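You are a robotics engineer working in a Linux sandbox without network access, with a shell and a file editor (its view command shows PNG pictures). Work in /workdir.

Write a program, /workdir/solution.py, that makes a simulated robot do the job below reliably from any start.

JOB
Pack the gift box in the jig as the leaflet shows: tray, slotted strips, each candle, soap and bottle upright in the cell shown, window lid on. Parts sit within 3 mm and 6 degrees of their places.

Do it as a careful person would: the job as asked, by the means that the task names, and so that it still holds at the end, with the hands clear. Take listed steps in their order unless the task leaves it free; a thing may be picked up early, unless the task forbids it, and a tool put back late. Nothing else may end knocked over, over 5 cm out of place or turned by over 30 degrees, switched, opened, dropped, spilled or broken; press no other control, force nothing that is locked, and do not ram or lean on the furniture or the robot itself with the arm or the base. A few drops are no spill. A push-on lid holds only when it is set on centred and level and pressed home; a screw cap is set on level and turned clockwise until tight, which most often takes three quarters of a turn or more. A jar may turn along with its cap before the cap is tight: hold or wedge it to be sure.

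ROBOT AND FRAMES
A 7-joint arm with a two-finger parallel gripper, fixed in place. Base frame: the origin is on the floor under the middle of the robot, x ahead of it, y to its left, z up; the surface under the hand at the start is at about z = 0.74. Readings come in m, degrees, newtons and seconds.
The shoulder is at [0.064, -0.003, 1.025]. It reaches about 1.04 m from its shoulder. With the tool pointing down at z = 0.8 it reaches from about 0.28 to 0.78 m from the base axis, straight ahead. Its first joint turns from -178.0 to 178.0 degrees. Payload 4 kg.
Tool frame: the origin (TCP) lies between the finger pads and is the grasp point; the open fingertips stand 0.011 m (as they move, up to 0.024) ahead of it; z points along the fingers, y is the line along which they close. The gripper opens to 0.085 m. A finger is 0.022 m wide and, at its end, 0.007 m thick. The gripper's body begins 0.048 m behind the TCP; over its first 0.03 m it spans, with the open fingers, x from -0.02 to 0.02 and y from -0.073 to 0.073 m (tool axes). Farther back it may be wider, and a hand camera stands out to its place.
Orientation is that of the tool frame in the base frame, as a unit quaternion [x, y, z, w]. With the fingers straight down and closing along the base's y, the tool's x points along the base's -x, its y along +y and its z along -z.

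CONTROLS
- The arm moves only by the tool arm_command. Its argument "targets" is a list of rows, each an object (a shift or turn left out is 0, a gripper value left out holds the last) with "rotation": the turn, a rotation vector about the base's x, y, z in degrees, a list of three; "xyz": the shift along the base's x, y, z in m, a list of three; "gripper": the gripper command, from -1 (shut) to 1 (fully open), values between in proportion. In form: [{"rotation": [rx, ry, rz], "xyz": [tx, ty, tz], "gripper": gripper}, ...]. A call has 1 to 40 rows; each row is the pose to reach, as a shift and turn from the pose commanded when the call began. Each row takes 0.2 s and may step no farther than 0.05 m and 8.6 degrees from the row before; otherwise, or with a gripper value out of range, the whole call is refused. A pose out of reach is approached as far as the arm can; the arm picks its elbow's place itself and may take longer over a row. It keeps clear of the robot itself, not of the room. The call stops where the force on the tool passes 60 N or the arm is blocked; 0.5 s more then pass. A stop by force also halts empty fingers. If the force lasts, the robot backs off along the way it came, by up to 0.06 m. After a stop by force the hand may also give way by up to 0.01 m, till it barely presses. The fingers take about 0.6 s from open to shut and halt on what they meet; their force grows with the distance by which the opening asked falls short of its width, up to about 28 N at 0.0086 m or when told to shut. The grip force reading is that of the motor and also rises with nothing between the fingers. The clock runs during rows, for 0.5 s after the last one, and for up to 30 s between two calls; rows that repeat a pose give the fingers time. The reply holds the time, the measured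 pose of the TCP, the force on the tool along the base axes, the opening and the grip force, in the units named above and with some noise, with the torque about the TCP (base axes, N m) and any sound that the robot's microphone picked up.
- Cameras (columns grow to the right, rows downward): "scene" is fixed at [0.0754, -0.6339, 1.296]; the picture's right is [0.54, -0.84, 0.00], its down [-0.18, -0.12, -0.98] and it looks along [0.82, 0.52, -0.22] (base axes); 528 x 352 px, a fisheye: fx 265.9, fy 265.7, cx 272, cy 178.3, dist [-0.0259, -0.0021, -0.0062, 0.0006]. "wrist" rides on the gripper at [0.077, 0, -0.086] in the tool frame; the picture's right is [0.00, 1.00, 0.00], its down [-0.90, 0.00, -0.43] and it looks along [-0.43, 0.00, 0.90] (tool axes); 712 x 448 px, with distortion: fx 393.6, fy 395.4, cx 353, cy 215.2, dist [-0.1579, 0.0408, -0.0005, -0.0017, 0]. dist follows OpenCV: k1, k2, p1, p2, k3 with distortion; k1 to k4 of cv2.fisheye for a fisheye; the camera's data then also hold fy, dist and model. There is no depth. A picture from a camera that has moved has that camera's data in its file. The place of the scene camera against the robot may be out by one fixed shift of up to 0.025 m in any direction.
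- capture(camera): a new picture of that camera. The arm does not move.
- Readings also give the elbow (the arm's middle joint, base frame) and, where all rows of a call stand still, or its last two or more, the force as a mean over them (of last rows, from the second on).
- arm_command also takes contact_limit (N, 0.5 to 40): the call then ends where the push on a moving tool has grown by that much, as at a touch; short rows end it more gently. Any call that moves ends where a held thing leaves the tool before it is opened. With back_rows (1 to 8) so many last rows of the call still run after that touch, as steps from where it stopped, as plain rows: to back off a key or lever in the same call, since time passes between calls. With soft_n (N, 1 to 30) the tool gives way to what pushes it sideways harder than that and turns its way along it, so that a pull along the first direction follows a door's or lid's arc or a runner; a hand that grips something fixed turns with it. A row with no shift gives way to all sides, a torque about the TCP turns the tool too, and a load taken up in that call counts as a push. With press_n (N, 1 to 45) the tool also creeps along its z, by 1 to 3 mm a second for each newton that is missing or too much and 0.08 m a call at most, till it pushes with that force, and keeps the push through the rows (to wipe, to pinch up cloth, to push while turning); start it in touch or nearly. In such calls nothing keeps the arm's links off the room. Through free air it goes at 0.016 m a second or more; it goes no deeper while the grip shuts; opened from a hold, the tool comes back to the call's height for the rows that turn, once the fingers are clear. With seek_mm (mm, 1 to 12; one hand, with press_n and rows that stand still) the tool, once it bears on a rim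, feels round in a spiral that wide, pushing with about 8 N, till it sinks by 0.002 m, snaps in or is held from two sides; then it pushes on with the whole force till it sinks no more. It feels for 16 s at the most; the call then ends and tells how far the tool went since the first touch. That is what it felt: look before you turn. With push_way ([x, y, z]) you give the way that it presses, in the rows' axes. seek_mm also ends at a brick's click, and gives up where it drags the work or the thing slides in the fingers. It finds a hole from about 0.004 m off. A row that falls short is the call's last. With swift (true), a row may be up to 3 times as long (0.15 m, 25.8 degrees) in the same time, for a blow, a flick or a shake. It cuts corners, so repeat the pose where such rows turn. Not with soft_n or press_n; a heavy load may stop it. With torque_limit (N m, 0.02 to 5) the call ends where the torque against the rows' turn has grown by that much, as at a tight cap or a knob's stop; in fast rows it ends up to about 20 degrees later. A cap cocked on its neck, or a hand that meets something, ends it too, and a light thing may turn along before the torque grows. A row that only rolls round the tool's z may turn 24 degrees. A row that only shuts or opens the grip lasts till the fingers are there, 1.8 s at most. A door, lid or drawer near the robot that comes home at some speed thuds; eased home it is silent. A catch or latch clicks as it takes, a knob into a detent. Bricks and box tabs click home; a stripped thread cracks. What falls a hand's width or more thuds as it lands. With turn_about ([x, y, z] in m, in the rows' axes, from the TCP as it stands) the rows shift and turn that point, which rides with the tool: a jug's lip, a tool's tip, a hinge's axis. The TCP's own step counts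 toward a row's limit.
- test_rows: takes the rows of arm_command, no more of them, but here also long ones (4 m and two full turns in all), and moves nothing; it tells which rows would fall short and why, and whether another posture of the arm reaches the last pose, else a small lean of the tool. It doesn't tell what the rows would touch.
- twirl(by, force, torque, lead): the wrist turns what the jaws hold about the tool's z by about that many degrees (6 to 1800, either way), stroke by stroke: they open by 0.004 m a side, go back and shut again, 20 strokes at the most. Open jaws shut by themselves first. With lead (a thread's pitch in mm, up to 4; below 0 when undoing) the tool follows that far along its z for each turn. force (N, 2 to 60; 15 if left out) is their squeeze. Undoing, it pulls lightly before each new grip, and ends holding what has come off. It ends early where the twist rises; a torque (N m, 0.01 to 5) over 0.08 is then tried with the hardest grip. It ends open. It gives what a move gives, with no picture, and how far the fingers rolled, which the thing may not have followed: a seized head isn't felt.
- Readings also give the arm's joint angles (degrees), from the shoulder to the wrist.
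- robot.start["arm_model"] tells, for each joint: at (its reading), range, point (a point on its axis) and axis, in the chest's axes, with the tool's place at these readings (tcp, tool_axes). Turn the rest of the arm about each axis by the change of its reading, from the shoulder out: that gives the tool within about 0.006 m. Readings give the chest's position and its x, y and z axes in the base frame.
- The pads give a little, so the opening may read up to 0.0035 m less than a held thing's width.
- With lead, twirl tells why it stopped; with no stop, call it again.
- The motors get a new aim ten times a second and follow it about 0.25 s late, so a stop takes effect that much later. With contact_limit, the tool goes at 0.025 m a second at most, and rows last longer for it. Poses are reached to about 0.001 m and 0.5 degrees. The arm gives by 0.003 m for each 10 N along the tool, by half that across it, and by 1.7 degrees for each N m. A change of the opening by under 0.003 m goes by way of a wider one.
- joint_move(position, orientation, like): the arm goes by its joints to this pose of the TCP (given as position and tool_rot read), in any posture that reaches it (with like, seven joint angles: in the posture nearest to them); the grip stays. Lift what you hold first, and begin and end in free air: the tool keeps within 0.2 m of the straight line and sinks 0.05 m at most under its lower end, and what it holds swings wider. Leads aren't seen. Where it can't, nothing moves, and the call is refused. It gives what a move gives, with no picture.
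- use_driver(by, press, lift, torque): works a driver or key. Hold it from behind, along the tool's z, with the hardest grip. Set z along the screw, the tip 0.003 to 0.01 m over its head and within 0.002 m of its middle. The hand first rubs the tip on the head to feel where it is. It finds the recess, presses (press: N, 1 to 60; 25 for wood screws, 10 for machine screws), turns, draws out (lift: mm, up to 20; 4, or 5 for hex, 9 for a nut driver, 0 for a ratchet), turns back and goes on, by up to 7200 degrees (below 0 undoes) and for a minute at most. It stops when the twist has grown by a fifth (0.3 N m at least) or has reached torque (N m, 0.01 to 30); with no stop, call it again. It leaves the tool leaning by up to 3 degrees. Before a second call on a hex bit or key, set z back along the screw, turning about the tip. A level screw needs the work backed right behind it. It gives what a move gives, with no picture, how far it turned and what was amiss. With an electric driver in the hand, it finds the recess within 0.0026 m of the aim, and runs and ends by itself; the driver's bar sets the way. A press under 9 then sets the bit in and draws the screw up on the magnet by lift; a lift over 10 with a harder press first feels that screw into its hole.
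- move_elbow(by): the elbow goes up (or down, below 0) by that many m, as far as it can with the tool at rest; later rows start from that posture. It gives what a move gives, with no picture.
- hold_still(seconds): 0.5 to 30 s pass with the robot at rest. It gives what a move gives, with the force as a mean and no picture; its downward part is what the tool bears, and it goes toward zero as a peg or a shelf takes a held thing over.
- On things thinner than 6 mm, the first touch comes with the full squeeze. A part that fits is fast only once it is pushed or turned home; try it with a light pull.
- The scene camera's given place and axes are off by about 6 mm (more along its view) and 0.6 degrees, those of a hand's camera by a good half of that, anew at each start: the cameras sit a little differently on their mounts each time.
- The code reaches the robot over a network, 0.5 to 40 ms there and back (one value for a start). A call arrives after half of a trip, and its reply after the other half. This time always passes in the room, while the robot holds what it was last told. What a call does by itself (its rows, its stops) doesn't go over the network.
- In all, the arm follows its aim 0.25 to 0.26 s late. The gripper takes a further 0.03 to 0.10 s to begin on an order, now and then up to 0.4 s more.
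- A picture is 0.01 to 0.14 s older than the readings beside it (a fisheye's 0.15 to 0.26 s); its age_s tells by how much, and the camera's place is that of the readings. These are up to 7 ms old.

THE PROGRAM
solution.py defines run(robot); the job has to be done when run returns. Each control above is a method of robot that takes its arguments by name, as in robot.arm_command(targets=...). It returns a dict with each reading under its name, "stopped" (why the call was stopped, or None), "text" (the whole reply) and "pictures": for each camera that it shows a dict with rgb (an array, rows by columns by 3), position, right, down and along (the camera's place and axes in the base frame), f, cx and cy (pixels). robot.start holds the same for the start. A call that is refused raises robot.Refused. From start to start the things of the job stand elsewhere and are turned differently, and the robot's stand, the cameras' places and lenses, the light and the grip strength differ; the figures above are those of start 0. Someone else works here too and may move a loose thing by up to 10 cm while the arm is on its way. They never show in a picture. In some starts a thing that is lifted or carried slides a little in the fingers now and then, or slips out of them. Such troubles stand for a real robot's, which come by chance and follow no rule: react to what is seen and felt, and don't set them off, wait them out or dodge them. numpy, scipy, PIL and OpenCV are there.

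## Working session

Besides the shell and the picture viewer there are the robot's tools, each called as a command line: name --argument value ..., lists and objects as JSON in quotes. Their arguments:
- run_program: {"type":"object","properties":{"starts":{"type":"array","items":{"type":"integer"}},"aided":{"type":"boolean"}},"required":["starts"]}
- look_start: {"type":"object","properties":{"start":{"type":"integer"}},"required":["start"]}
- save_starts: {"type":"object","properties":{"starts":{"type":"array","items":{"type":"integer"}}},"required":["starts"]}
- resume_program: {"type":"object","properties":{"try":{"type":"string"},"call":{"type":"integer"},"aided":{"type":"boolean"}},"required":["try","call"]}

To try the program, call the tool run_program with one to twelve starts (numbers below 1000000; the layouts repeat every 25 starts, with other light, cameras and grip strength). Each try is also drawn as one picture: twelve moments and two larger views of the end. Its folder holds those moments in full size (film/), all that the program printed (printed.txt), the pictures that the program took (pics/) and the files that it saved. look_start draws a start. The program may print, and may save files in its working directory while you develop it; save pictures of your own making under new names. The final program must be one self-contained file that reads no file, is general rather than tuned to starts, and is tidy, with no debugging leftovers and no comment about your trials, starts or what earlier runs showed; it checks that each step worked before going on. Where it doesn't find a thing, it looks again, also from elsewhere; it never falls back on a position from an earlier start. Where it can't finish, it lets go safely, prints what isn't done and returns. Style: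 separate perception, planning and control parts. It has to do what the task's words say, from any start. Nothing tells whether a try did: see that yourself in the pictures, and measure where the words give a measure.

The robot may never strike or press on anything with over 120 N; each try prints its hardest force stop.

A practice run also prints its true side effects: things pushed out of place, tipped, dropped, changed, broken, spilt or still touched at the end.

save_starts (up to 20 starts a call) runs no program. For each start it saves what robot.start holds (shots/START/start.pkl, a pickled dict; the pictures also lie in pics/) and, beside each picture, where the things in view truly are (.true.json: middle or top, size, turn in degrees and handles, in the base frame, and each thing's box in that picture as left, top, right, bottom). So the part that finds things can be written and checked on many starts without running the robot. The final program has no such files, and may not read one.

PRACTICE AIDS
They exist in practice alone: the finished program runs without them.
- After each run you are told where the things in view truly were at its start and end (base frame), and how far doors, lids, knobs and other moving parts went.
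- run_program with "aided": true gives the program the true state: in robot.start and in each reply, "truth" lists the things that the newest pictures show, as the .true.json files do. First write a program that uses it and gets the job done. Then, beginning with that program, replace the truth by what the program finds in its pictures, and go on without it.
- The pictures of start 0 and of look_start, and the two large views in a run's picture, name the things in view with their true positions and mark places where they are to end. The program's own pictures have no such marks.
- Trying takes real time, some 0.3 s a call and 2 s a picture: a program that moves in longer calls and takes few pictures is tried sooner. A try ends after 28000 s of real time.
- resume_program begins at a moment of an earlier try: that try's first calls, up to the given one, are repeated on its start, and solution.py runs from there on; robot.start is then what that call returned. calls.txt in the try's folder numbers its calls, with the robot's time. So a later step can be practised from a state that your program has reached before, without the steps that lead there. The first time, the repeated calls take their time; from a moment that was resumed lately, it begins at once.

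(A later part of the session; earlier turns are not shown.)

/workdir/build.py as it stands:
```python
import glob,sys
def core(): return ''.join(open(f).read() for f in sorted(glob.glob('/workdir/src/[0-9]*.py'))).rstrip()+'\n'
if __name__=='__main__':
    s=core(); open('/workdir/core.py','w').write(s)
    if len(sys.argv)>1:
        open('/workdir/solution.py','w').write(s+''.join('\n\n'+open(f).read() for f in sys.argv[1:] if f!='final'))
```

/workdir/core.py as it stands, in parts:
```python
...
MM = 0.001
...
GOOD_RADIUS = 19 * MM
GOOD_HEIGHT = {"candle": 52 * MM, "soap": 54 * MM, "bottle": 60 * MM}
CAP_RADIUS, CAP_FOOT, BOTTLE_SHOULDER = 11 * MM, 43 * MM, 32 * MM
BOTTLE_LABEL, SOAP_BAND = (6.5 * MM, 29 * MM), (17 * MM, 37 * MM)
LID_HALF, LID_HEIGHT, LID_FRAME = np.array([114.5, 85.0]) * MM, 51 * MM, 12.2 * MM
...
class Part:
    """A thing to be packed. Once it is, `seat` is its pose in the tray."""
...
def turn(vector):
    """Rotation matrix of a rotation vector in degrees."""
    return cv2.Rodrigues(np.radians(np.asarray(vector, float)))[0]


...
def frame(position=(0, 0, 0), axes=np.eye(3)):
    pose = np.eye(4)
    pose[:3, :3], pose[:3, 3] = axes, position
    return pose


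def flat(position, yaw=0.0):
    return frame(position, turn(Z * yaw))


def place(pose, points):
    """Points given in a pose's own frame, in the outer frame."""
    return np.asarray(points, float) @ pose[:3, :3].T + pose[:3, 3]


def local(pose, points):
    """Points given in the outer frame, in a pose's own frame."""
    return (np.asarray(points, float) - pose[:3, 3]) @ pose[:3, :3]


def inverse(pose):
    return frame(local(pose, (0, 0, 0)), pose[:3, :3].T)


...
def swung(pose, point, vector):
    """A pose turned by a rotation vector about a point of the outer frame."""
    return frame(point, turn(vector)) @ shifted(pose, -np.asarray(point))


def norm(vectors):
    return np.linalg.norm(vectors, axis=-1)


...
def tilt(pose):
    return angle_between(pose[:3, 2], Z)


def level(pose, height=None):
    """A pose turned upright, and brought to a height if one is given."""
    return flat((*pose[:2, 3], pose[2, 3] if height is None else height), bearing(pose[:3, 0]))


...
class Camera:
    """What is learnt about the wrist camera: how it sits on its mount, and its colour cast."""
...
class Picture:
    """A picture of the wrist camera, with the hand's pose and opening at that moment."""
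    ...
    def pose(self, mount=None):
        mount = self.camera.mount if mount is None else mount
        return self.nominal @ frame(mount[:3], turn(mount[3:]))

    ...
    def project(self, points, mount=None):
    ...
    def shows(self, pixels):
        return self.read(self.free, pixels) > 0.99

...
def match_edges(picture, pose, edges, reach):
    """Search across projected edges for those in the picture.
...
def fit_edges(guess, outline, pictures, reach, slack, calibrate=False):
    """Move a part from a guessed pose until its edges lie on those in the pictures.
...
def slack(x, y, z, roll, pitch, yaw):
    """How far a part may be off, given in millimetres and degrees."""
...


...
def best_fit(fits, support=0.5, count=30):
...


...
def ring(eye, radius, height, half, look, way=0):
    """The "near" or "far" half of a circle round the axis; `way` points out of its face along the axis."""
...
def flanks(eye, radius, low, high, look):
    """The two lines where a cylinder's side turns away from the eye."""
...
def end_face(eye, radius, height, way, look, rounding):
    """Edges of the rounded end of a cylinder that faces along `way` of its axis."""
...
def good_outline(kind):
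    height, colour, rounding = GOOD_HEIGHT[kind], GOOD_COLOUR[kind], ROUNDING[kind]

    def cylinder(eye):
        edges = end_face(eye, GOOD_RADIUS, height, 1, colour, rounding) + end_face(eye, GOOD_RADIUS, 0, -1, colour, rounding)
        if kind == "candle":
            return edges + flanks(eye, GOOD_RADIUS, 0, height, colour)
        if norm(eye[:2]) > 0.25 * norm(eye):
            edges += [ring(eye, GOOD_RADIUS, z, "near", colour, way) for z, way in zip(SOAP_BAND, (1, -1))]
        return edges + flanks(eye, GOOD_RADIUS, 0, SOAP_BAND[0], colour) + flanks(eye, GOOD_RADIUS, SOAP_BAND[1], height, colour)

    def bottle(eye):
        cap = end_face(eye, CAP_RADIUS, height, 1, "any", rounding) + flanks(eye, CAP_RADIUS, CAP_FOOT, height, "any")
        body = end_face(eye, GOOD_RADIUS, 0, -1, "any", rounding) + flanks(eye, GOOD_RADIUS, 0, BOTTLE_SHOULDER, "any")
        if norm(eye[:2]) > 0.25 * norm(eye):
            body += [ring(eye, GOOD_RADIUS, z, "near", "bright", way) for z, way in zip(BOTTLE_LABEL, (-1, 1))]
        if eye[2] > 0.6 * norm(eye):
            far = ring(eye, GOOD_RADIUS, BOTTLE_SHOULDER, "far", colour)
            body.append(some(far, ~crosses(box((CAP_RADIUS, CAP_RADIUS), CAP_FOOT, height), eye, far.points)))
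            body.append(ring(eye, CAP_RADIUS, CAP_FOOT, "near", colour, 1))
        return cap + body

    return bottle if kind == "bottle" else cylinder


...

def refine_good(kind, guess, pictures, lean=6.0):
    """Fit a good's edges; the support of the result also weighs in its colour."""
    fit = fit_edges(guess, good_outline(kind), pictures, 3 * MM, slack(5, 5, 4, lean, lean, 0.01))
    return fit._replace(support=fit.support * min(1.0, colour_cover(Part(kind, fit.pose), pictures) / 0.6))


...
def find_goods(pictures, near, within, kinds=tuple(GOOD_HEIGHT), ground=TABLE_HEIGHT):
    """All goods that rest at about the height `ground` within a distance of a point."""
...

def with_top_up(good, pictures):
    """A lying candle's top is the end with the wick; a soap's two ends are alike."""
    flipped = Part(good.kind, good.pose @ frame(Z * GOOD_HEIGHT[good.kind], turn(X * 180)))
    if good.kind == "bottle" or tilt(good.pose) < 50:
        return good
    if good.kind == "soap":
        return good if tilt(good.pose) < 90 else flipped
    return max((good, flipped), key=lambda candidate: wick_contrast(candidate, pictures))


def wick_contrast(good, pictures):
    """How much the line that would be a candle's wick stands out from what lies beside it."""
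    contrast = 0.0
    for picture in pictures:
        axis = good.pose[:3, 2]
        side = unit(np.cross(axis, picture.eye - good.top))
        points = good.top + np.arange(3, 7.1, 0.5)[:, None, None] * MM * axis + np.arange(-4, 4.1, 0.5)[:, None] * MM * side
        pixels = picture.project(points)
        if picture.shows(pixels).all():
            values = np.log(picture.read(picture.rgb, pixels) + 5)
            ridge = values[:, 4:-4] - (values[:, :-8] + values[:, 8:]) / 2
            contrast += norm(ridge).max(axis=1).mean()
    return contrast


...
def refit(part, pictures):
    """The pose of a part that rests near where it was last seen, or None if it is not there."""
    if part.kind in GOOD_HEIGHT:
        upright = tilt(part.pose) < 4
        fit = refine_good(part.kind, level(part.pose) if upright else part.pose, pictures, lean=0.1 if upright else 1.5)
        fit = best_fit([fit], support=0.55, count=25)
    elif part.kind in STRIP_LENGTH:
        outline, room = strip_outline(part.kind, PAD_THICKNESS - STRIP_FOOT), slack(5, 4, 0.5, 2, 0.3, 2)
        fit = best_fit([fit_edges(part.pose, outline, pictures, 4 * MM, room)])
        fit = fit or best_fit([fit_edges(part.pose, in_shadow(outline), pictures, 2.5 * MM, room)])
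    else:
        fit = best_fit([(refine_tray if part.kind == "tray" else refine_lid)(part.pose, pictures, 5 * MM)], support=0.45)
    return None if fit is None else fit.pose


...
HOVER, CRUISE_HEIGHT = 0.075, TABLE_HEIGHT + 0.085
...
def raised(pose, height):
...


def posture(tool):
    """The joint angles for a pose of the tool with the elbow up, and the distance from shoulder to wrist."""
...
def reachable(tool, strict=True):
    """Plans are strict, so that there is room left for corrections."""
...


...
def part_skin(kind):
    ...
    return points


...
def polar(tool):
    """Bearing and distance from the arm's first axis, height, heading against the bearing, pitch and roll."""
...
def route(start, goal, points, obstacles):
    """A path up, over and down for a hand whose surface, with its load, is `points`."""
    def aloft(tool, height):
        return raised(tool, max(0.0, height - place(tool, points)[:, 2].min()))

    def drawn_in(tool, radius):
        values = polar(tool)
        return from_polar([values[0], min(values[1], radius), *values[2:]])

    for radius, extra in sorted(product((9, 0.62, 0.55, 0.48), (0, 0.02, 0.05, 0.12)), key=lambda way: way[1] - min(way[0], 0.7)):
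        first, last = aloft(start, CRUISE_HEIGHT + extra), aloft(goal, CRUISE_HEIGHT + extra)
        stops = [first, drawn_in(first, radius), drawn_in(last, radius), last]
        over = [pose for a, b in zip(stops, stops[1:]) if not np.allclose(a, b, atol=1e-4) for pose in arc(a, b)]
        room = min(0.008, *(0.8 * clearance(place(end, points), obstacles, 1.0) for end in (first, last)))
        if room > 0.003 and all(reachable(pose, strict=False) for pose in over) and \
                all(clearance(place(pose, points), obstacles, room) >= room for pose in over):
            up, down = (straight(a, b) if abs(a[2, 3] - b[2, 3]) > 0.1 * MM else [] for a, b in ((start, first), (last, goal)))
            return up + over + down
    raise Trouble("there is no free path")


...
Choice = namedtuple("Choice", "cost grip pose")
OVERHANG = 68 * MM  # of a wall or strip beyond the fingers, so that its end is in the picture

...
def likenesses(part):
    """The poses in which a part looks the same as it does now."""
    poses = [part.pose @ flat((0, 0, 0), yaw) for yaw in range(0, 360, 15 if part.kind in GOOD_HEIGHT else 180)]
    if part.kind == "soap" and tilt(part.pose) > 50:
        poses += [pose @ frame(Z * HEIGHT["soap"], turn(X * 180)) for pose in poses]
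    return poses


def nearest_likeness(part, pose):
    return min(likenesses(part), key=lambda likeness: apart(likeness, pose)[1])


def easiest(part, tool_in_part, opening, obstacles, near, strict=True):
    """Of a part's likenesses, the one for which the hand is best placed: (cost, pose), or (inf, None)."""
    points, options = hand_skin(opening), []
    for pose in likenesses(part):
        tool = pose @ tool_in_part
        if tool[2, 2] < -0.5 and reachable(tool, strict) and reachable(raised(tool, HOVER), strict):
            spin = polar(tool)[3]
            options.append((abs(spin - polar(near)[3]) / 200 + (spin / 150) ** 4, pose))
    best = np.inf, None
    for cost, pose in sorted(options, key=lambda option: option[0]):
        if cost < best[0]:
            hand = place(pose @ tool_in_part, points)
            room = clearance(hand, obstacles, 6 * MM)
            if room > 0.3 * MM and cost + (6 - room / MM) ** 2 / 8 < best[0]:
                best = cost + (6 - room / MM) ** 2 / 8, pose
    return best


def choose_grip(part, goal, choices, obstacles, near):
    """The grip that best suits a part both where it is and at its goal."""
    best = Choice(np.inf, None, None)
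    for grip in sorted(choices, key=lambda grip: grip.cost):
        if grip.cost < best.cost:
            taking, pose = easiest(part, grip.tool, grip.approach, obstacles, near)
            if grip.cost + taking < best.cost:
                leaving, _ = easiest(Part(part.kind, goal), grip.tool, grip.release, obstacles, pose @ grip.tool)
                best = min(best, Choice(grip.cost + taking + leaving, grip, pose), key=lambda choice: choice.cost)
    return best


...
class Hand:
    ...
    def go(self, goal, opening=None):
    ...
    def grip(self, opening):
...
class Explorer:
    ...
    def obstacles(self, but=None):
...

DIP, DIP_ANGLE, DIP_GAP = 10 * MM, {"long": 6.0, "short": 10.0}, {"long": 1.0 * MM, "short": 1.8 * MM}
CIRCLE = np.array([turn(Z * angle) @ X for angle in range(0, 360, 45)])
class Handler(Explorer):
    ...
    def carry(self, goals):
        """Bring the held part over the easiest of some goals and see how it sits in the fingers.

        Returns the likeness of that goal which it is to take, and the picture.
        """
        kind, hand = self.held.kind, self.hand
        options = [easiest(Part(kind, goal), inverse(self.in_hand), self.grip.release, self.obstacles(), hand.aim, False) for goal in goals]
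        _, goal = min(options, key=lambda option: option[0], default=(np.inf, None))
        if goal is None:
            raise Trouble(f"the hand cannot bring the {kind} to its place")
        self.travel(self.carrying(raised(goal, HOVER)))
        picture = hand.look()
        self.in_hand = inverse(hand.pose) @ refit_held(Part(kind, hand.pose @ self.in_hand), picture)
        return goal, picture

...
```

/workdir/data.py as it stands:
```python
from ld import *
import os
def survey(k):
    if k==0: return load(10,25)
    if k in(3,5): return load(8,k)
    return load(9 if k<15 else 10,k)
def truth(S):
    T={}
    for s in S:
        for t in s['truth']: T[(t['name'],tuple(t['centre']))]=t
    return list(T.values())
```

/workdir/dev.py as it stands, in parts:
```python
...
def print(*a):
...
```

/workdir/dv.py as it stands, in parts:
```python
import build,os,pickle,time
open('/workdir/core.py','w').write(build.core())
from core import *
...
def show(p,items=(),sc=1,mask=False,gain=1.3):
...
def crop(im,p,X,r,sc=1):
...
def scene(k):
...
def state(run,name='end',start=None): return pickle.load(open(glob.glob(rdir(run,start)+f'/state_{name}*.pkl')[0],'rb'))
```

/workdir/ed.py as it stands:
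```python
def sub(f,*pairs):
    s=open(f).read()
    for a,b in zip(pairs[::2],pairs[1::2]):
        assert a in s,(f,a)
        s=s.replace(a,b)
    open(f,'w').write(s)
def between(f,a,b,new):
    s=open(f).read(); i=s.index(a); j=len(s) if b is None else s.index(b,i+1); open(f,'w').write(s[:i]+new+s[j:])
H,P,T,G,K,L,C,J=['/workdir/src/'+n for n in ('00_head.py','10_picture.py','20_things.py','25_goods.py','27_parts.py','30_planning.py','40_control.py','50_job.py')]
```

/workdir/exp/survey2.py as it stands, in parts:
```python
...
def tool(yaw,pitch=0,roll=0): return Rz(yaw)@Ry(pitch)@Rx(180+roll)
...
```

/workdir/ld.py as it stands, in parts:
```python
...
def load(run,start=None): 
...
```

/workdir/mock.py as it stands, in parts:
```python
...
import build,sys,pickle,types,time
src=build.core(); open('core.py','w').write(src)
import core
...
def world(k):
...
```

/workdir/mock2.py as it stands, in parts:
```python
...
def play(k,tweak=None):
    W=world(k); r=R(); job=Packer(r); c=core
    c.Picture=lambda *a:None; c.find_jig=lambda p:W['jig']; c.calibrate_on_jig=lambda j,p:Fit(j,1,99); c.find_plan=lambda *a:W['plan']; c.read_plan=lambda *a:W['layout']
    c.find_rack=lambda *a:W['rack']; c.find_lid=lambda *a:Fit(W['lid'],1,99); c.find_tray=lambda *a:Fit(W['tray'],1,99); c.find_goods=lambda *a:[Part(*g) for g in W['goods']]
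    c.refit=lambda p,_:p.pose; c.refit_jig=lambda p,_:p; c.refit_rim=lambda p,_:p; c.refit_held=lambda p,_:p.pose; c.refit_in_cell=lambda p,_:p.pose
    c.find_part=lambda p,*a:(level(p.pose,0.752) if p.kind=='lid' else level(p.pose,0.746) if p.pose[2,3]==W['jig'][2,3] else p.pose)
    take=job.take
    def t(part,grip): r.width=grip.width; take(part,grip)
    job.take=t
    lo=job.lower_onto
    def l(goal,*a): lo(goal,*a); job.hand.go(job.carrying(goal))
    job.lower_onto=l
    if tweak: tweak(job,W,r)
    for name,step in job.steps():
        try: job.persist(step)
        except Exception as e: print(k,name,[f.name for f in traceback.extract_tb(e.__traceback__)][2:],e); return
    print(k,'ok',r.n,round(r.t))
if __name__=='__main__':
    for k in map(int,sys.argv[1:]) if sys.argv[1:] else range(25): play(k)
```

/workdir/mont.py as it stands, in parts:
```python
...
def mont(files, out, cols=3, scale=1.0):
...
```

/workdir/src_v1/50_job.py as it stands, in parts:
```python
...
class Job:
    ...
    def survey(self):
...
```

```bash
cd /workdir; python3 - <<'E'
from ed import *
sub(L,'''    for radius, extra in sorted(product((9, 0.62, 0.55, 0.48), (0, 0.02, 0.05, 0.12)), key=lambda way: way[1] - min(way[0], 0.7)):
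''','''    ways = product((9, 0.62, 0.55, 0.48), (0, 0.02, 0.05, 0.12, -0.025, -0.05))
    for radius, extra in sorted(ways, key=lambda way: max(way[1], -10 * way[1]) - min(way[0], 0.7)):
''','''for pose in over) and \\''','''for pose in [first] * (first[2, 3] > start[2, 3]) + over) and \\''',
'''def easiest(part, tool_in_part, opening, obstacles, near, strict=True):
    """Of a part's likenesses, the one for which the hand is best placed: (cost, pose), or (inf, None)."""''',
'''def easiest(part, tool_in_part, opening, obstacles, near, strict=True, dip=0.0):
    """Of a part's likenesses, the one for which the hand is best placed: (cost, pose), or (inf, None).

    The arm must also be able to tip the part's front end down by `dip`.
    """''',
'''        if tool[2, 2] < -0.5 and reachable(tool, strict) and reachable(raised(tool, HOVER), strict):
''','''        tipped = raised(swung(tool, tool[:3, 3], pose[:3, 1] * dip), 0.055)
        if tool[2, 2] < -0.5 and all(reachable(stage, strict) for stage in (tool, raised(tool, HOVER), tipped)):
''','''                leaving, _ = easiest(Part(part.kind, goal), grip.tool, grip.release, obstacles, pose @ grip.tool)
''','''                leaving, _ = easiest(Part(part.kind, goal), grip.tool, grip.release, obstacles, pose @ grip.tool,
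                                     dip=DIP_ANGLE.get(part.kind, 0.0))
''','''OVERHANG = ''','''DIP_ANGLE = {"long": 6.0, "short": 10.0}
OVERHANG = ''')
sub(J,'''DIP, DIP_ANGLE, DIP_GAP = 10 * MM, {"long": 6.0, "short": 10.0}, {''','''DIP, DIP_GAP = 10 * MM, {''',
'''        options = [easiest(Part(kind, goal), inverse(self.in_hand), self.grip.release, self.obstacles(), hand.aim, False) for goal in goals]
''','''        options = [easiest(Part(kind, goal), inverse(self.in_hand), self.grip.release, self.obstacles(), hand.aim,
                           strict=False, dip=DIP_ANGLE.get(kind, 0.0)) for goal in goals]
''')
sub('mock2.py','''    job.lower_onto=l
''','''    job.lower_onto=l
    rel=job.release
    def rl():
        low=place(job.hand.pose@job.in_hand,part_skin(job.held.kind))[:,2].min()
        if low<0.75: job.hand.go(raised(job.hand.aim,0.752-low))
        rel()
    job.release=rl
''')
E
python3 mock2.py 0 12 15 18 23 2>&1 | uniq -c | cut -c1-250 &
cat > t.py <<'E'
from dv import *
from mock import world
E={k:[] for k in GOOD_HEIGHT}; nm={'green candle':'candle','pink soap':'soap','oil bottle':'bottle'}; low=[]
for k in range(0,25,2):
    P,jig=scene(k); P=[p for p in P if p.tag in('goods','mid','right','side')]
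    TT=[t for t in truth(survey(k)) if t['name'] in nm]
    G=find_goods(P,place(jig,(.18,-.02,0)),.45); print(k,len(G),len(world(k)['goods']),end=' | ')
    for g in G:
        t=min(TT,key=lambda t:norm(g.middle-t['centre'])); e=(g.middle-t['centre'])*1000
        if norm(e)<10: E[g.kind].append([*e,tilt(g.pose),round(t['centre'][2]*1000-GOOD_HEIGHT[g.kind]*500,1)])
print()
for k,v in E.items():
    v=np.array(v); up=np.isin(v[:,4],(740,746)); print(k,'upright',up.sum(),v[up,:4].mean(0).round(2),v[up,:4].std(0).round(2),'max tilt',v[up,3].max().round(1),'| other',v[~up,:3].mean(0).round(2),v[~up,:3].std(0).round(2),v[~up,3].round())
print(TT[0])
E
python3 t.py; wait
```

```text
      1 0 finding the jig ['locate_jig', 'view_bench', 'view', 'travel', 'route'] can't multiply sequence by non-int of type 'numpy.bool'
      1 12 finding the jig ['locate_jig', 'view_bench', 'view', 'travel', 'route'] can't multiply sequence by non-int of type 'numpy.bool'
      1 15 finding the jig ['locate_jig', 'view_bench', 'view', 'travel', 'route'] can't multiply sequence by non-int of type 'numpy.bool'
      1 18 finding the jig ['locate_jig', 'view_bench', 'view', 'travel', 'route'] can't multiply sequence by non-int of type 'numpy.bool'
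      1 23 finding the jig ['locate_jig', 'view_bench', 'view', 'travel', 'route'] can't multiply sequence by non-int of type 'numpy.bool'
0 11 11 | 2 12 12 | 4 12 12 | 6 12 12 | 8 12 12 | 10 11 12 | 12 12 12 | 14 12 12 | 16 12 12 | 18 11 11 | 20 12 12 | 22 12 12 | 24 12 12 | 
candle upright 44 [-0.43  0.09  0.03  0.51] [0.53 0.73 1.31 0.38] max tilt 2.0 | other [-0.14  0.16 -0.51] [0.76 0.67 0.5 ] [10. 15. 18. 12. 11. 10. 12. 16.]
soap upright 33 [-0.38  0.12 -1.38  1.75] [0.78 1.32 1.53 2.53] max tilt 9.7 | other [-1.07 -0.29 -0.63] [0.42 0.72 0.78] [90. 16. 13. 13.]
bottle upright 38 [-0.49 -0.   -0.09  0.77] [0.66 0.81 0.73 0.45] max tilt 1.7 | other [ 0.41  0.12 -0.28] [1.54 0.13 0.07] [11. 12.]
{'name': 'green candle', 'centre': [0.432, 0.144, 0.766], 'size': [0.038, 0.038, 0.052], 'yaw': -70.0, 'tilt': 0, 'foot_top_z': [0.74, 0.792]}
```

```bash
cd /workdir; python3 - <<'E'
from ed import *
sub(L,'''[first] * (first[2, 3] > start[2, 3]) + over) and''','''over + ([first] if first[2, 3] > start[2, 3] else [])) and''')
E
python3 mock2.py 0 12 15 18 23 2>&1 | uniq -c | cut -c1-250 &
cat > t.py <<'E'
from dv import *
from collections import defaultdict
nm={'green candle':'candle','pink soap':'soap','oil bottle':'bottle'}; Rr=defaultdict(list); ims=[]
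for k in range(1,25,2):
    P,jig=scene(k); P=[p for p in P if p.tag in('goods','mid','right','side')]
    for t in truth(survey(k)):
        if t['name']=='pink soap' and t['tilt']==0:
            g=frame((*t['centre'][:2],t['foot_top_z'][0])); Q=[p for p in P if p.shows(p.project(np.array([t['centre']]))).all()]
            if not Q: continue
            g=fit_edges(g,good_outline('soap'),Q,2*MM,slack(2,2,.01,.01,.01,.01)).pose
            for p in Q:
                eye=local(g,p.eye); ob=norm(eye[:2])/norm(eye); ed=good_outline('soap')(eye)
                names=['topfar']+(['crease'] if ob<.35 else [])+['bottom']+(['band0','band1'] if ob>.25 else [])+['fl']*4
                for n,e in zip(names,ed):
                    m=match_edges(p,g,[e],2*MM)
                    if not m: continue
                    own,px,nn,ok=m; r=((px-p.project(place(g,own)))*nn).sum(1)*norm(eye)/394*1000
                    Rr[n,min(int(ob*5),3)].append((np.median(r[ok]) if ok.any() else np.nan,ok.mean()))
                if len(ims)<24 and k%4==1: ims.append(cv2.resize(crop(show(p,[(g,good_outline('soap'))],sc=4,gain=1.5),p,t['centre'],36,4),(216,216)))
for key in sorted(Rr): v=np.array(Rr[key]); print(key,len(v),'out mm',np.nanmedian(v[:,0]).round(2),np.nanstd(v[:,0]).round(2),'found',v[:,1].mean().round(2))
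mont(ims,'v/a.png',6,1.0)
E
python3 t.py 2>&1 | grep -v Warn; wait
```

```text
('band0', 1) 35 out mm -0.12 0.59 found 0.24
('band0', 2) 34 out mm -0.7 0.62 found 0.39
('band0', 3) 18 out mm -0.71 0.56 found 0.4
('band1', 1) 35 out mm 0.67 0.41 found 0.92
('band1', 2) 34 out mm 1.17 0.36 found 0.96
('band1', 3) 18 out mm 1.29 0.52 found 0.97
('bottom', 0) 8 out mm -0.41 0.42 found 0.69
('bottom', 1) 39 out mm -0.13 0.35 found 0.52
('bottom', 2) 34 out mm -0.07 0.49 found 0.63
('bottom', 3) 18 out mm -0.34 0.53 found 0.46
('crease', 0) 8 out mm 0.1 0.28 found 1.0
('crease', 1) 35 out mm 0.03 0.53 found 1.0
('fl', 0) 24 out mm -0.65 0.79 found 0.93
('fl', 1) 156 out mm -0.53 0.75 found 0.9
('fl', 2) 128 out mm -0.5 0.76 found 0.52
('fl', 3) 68 out mm -0.08 0.46 found 0.49
('topfar', 0) 9 out mm -0.62 0.31 found 1.0
('topfar', 1) 39 out mm -0.45 0.33 found 0.99
('topfar', 2) 33 out mm -0.2 0.34 found 1.0
('topfar', 3) 17 out mm -0.17 0.85 found 1.0
      1 0 ok 254 413
      1 12 ok 234 371
      1 15 ok 233 365
      1 Trying again: there is no free path.
      1 18 ok 245 394
      1 Trying again: there is no free path.
      1 23 ok 235 379
```

View /workdir/v/a.png

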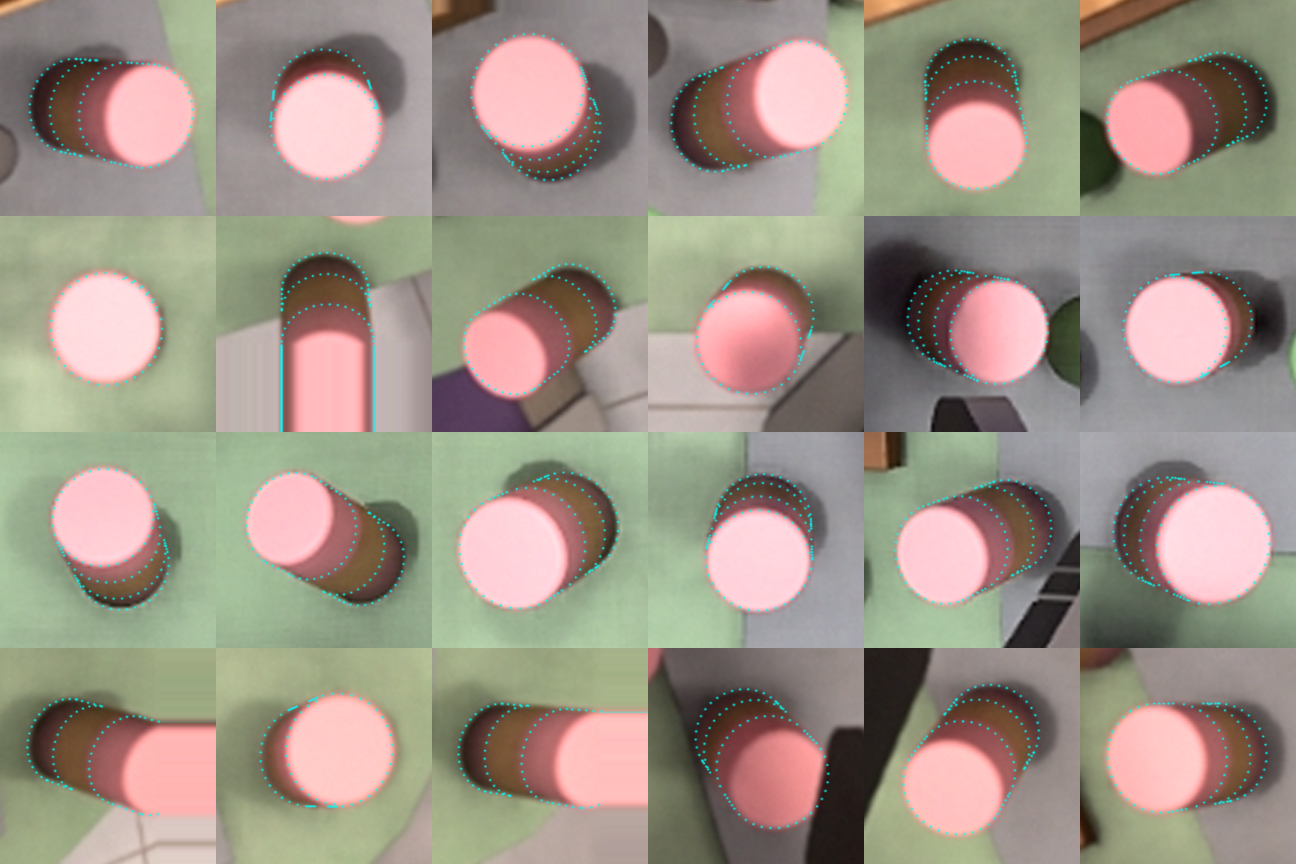

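```bash
cd /workdir; python3 - <<'E'
from ed import *
sub(H,'''BOTTLE_LABEL, SOAP_BAND = (6.5 * MM, 29 * MM), (17 * MM, 37 * MM)''','''BOTTLE_LABEL, SOAP_BAND, SOAP_RADIUS = (6.5 * MM, 29 * MM), (16 * MM, 35 * MM), 18.6 * MM''')
between(G,'    def cylinder(eye):','    def bottle(eye):','''    def body(eye, radius, stretches):
        ends = end_face(eye, radius, height, 1, colour, rounding) + end_face(eye, radius, 0, -1, colour, rounding)
        return ends + [edge for low, high in stretches for edge in flanks(eye, radius, low, high, colour)]

    def candle(eye):
        return body(eye, GOOD_RADIUS, [(0, height)])

    def soap(eye):
        edges = body(eye, SOAP_RADIUS, [(rounding, SOAP_BAND[0]), (SOAP_BAND[1], height - rounding)])
        if norm(eye[:2]) > 0.25 * norm(eye):
            edges += [ring(eye, GOOD_RADIUS, z, "near", colour, way) for z, way in zip(SOAP_BAND, (1, -1))]
        return edges

''')
sub(G,'''        body = end_face(eye, GOOD_RADIUS, 0, -1, "any", rounding) + flanks''','''        glass = end_face(eye, GOOD_RADIUS, 0, -1, "any", rounding) + flanks''','body += [ring','glass += [ring','body.append','glass.append','return cap + body','return cap + glass',
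'''    return bottle if kind == "bottle" else cylinder''','''    return {"candle": candle, "soap": soap, "bottle": bottle}[kind]''')
between(G,'def with_top_up','def wick_contrast','''def with_top_up(good, pictures):
    """A lying candle's top is the end with the wick, and a soap's is the end farther from its band."""
    if good.kind == "bottle" or tilt(good.pose) < 50:
        return good
    both = [good, Part(good.kind, good.pose @ frame(Z * GOOD_HEIGHT[good.kind], turn(X * 180)))]
    if good.kind == "candle":
        return max(both, key=lambda candidate: wick_contrast(candidate, pictures))
    return Part(good.kind, max((refine_good(good.kind, part.pose, pictures) for part in both), key=lambda fit: fit.count).pose)


''')
between(L,'    poses = [part.pose @ flat','def nearest_likeness','''    return [part.pose @ flat((0, 0, 0), yaw) for yaw in range(0, 360, 15 if part.kind in GOOD_HEIGHT else 180)]


''')
sub(G,'''def refine_good(kind, guess, pictures, lean=6.0):''','''def refine_good(kind, guess, pictures, room=slack(5, 5, 4, 6, 6, 0.01)):''','3 * MM, slack(5, 5, 4, lean, lean, 0.01))','3 * MM, room)')
between(K,'        upright = tilt','    elif part.kind in STRIP','''        fits = [refine_good(part.kind, part.pose, pictures, slack(5, 5, 1 if tilt(part.pose) < 50 else 5, 2, 2, 0.01))]
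        if tilt(part.pose) < 5:
            upright = refine_good(part.kind, level(part.pose), pictures, slack(5, 5, 0.3, 0.1, 0.1, 0.01))
            fits = [upright._replace(count=1.25 * upright.count)] + fits
        fit = best_fit(fits, count=20)
''')
E
cat > t.py <<'E'
from dv import *
from mock import world
E={k:[] for k in GOOD_HEIGHT}; nm={'green candle':'candle','pink soap':'soap','oil bottle':'bottle'}; low=[]
for k in range(0,25,2):
    P,jig=scene(k); P=[p for p in P if p.tag in('goods','mid','right','side')]
    TT=[t for t in truth(survey(k)) if t['name'] in nm]
    G=find_goods(P,place(jig,(.18,-.02,0)),.45); print(k,len(G),len(world(k)['goods']),end=' | ')
    for g in G:
        t=min(TT,key=lambda t:norm(g.middle-t['centre'])); e=(g.middle-t['centre'])*1000
        if norm(e)<10: E[g.kind].append([*e,tilt(g.pose)-t['tilt'],t['tilt']])
        if t['tilt']>50: print(t,g.pose[:3,2])
print()
for k,v in E.items():
    v=np.array(v); up=v[:,4]==0; print(k,'upright',up.sum(),v[up,:4].mean(0).round(2),v[up,:4].std(0).round(2),'max tilt',v[up,3].max().round(1),'| other',v[~up,:3].mean(0).round(2),v[~up,:3].std(0).round(2),v[~up,3].round())
S=load(20,31); st=state(20,'end',31); jig=st['jig']
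def pic(s):
    cam=Camera(); cam.mount=s['mount']; cam.cast=st['cast']; return Picture(s,cam,frame(s['tp'],s['tR']),s['w'])
G=find_goods([pic(s) for s in S[7:11]],place(jig,(.18,-.02,0)),.45); print(len(G),[round(float(tilt(g.pose)),1) for g in G])
for i,s in enumerate(S):
    for k,g,r in s.get('fits',[]):
        if 'spot' in s['tag'] and k in GOOD_HEIGHT:
            g=min(G,key=lambda x:norm(x.pose[:3,3]-g[:3,3])); f=refit(g,[pic(s)]); print(i,k,round(tilt(g.pose)),None if f is None else (((Part(k,f).top-g.top)*1000).round(1),round(tilt(f),1)))
E
python3 t.py &
cat > t1.py <<'E'
from mock2 import *
from dv import ps
def tw(job,W,r):
    f=core.route
    def g(a,b,pts,obs):
        try: return f(a,b,pts,obs)
        except Trouble:
            print([x.name for x in traceback.extract_stack()][-5:],polar(a).round(2),polar(b).round(2),posture(a),posture(b)); raise
    core.route=g
play(23,tw)
E
python3 t1.py; wait
```

```text
['fetch', 'put_down', 'carry', 'travel', 'g'] [ 44.29   0.88   0.83 -41.14 -55.01  -0.05] [ 57.23   0.67   0.9   45.66 -55.    -0.  ] (array([ 57.9594,  77.931 ,   0.    ,  32.0764,  60.5984,  50.272 , -87.7455]), np.float64(0.7071006172022986)) (array([ 37.0428,  47.4762,   0.    ,  89.2631, -78.73  ,  49.6499, 124.8663]), np.float64(0.5284498579563834))
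Trying again: there is no free path.
23 ok 235 379Traceback (most recent call last):
  File "/workdir/t.py", line 3, in <module>
    E={k:[] for k in GOOD_HEIGHT}; nm={'green candle':'candle','pink soap':'soap','oil bottle':'bottle'}; low=[]
                     ^^^^^^^^^^^
NameError: name 'GOOD_HEIGHT' is not defined
```

```bash
cd /workdir; python3 - <<'E'
from ed import *
sub(L,'''            spin = polar(tool)[3]
            options.append((abs(spin - polar(near)[3]) / 200 + (spin / 150) ** 4, pose))''','''            spin, slant = polar(tool)[3], 180 - tilt(tool)
            options.append((abs(spin - polar(near)[3]) / 200 * (1 + (slant / 35) ** 4) + (spin / 150) ** 4, pose))''')
sub('build.py',"if __name__","""def write():
    import os
    t=f'/workdir/core{os.getpid()}.tmp'; open(t,'w').write(core()); os.replace(t,'/workdir/core.py')
if __name__""")
sub('dv.py',"open('/workdir/core.py','w').write(build.core())","build.write()")
sub('mock.py',"src=build.core(); open('core.py','w').write(src)","build.write()")
E
python3 t.py & python3 mock2.py 0 18 23 14 10 2>&1 | uniq -c | cut -c1-250; wait
```

```text
      1 0 ok 254 413
      1 18 ok 243 388
      1 23 ok 233 375
      1 14 ok 233 366
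      1 10 ok 233 368
0 12 11 | {'name': 'pink soap', 'centre': [0.738, -0.001, 0.759], 'size': [0.038, 0.038, 0.054], 'yaw': 179.0, 'tilt': 90, 'foot_top_z': [0.736, 0.782]} [ 0.0296  0.9993 -0.0212]
2 12 12 | 4 12 12 | 6 12 12 | 8 12 12 | 10 12 12 | 12 12 12 | 14 12 12 | 16 12 12 | 18 12 11 | 20 12 12 | 22 12 12 | 24 12 12 | 
candle upright 44 [-0.43  0.09  0.03  0.51] [0.53 0.73 1.31 0.38] max tilt 2.0 | other [-0.14  0.16 -0.51] [0.76 0.67 0.5 ] [-2. -1. -1.  0. -1. -0. -1. -0.]
soap upright 36 [-0.49  0.43 -0.62  3.06] [1.57 1.75 1.35 4.26] max tilt 17.8 | other [-1.55  0.16 -0.23] [1.28 1.12 0.75] [ 1. -1. -8. -0.]
bottle upright 38 [-0.49 -0.   -0.09  0.77] [0.66 0.81 0.73 0.45] max tilt 1.7 | other [ 0.41  0.12 -0.28] [1.54 0.13 0.07] [-2. -1.]
12 [0.1, 0.4, 0.4, 0.4, 0.5, 1.2, 0.3, 0.9, 0.8, 14.7, 2.8, 6.0]
29 soap 3 (array([1. , 0.8, 0.8]), np.float64(1.0))
32 candle 0 (array([-0.6,  0.3, -0. ]), np.float64(0.0))
36 bottle 1 (array([ 0.3, -0.8, -0. ]), np.float64(0.0))
39 soap 15 (array([ 0.2, -0.8,  0.8]), np.float64(14.1))
42 bottle 1 (array([-0.2, -0.1, -0. ]), np.float64(0.0))
45 soap 0 (array([0. , 0.2, 0.1]), np.float64(0.0))
48 candle 0 (array([-0.4,  0.2, -0. ]), np.float64(0.0))
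51 bottle 1 (array([ 0.3, -0.8,  0. ]), np.float64(0.0))
52 bottle 1 None
57 bottle 0 None
60 candle 0 (array([-0.7,  0.2,  0. ]), np.float64(0.0))
63 bottle 0 (array([-0.2, -0.2,  0. ]), np.float64(0.0))
66 soap 6 None
```

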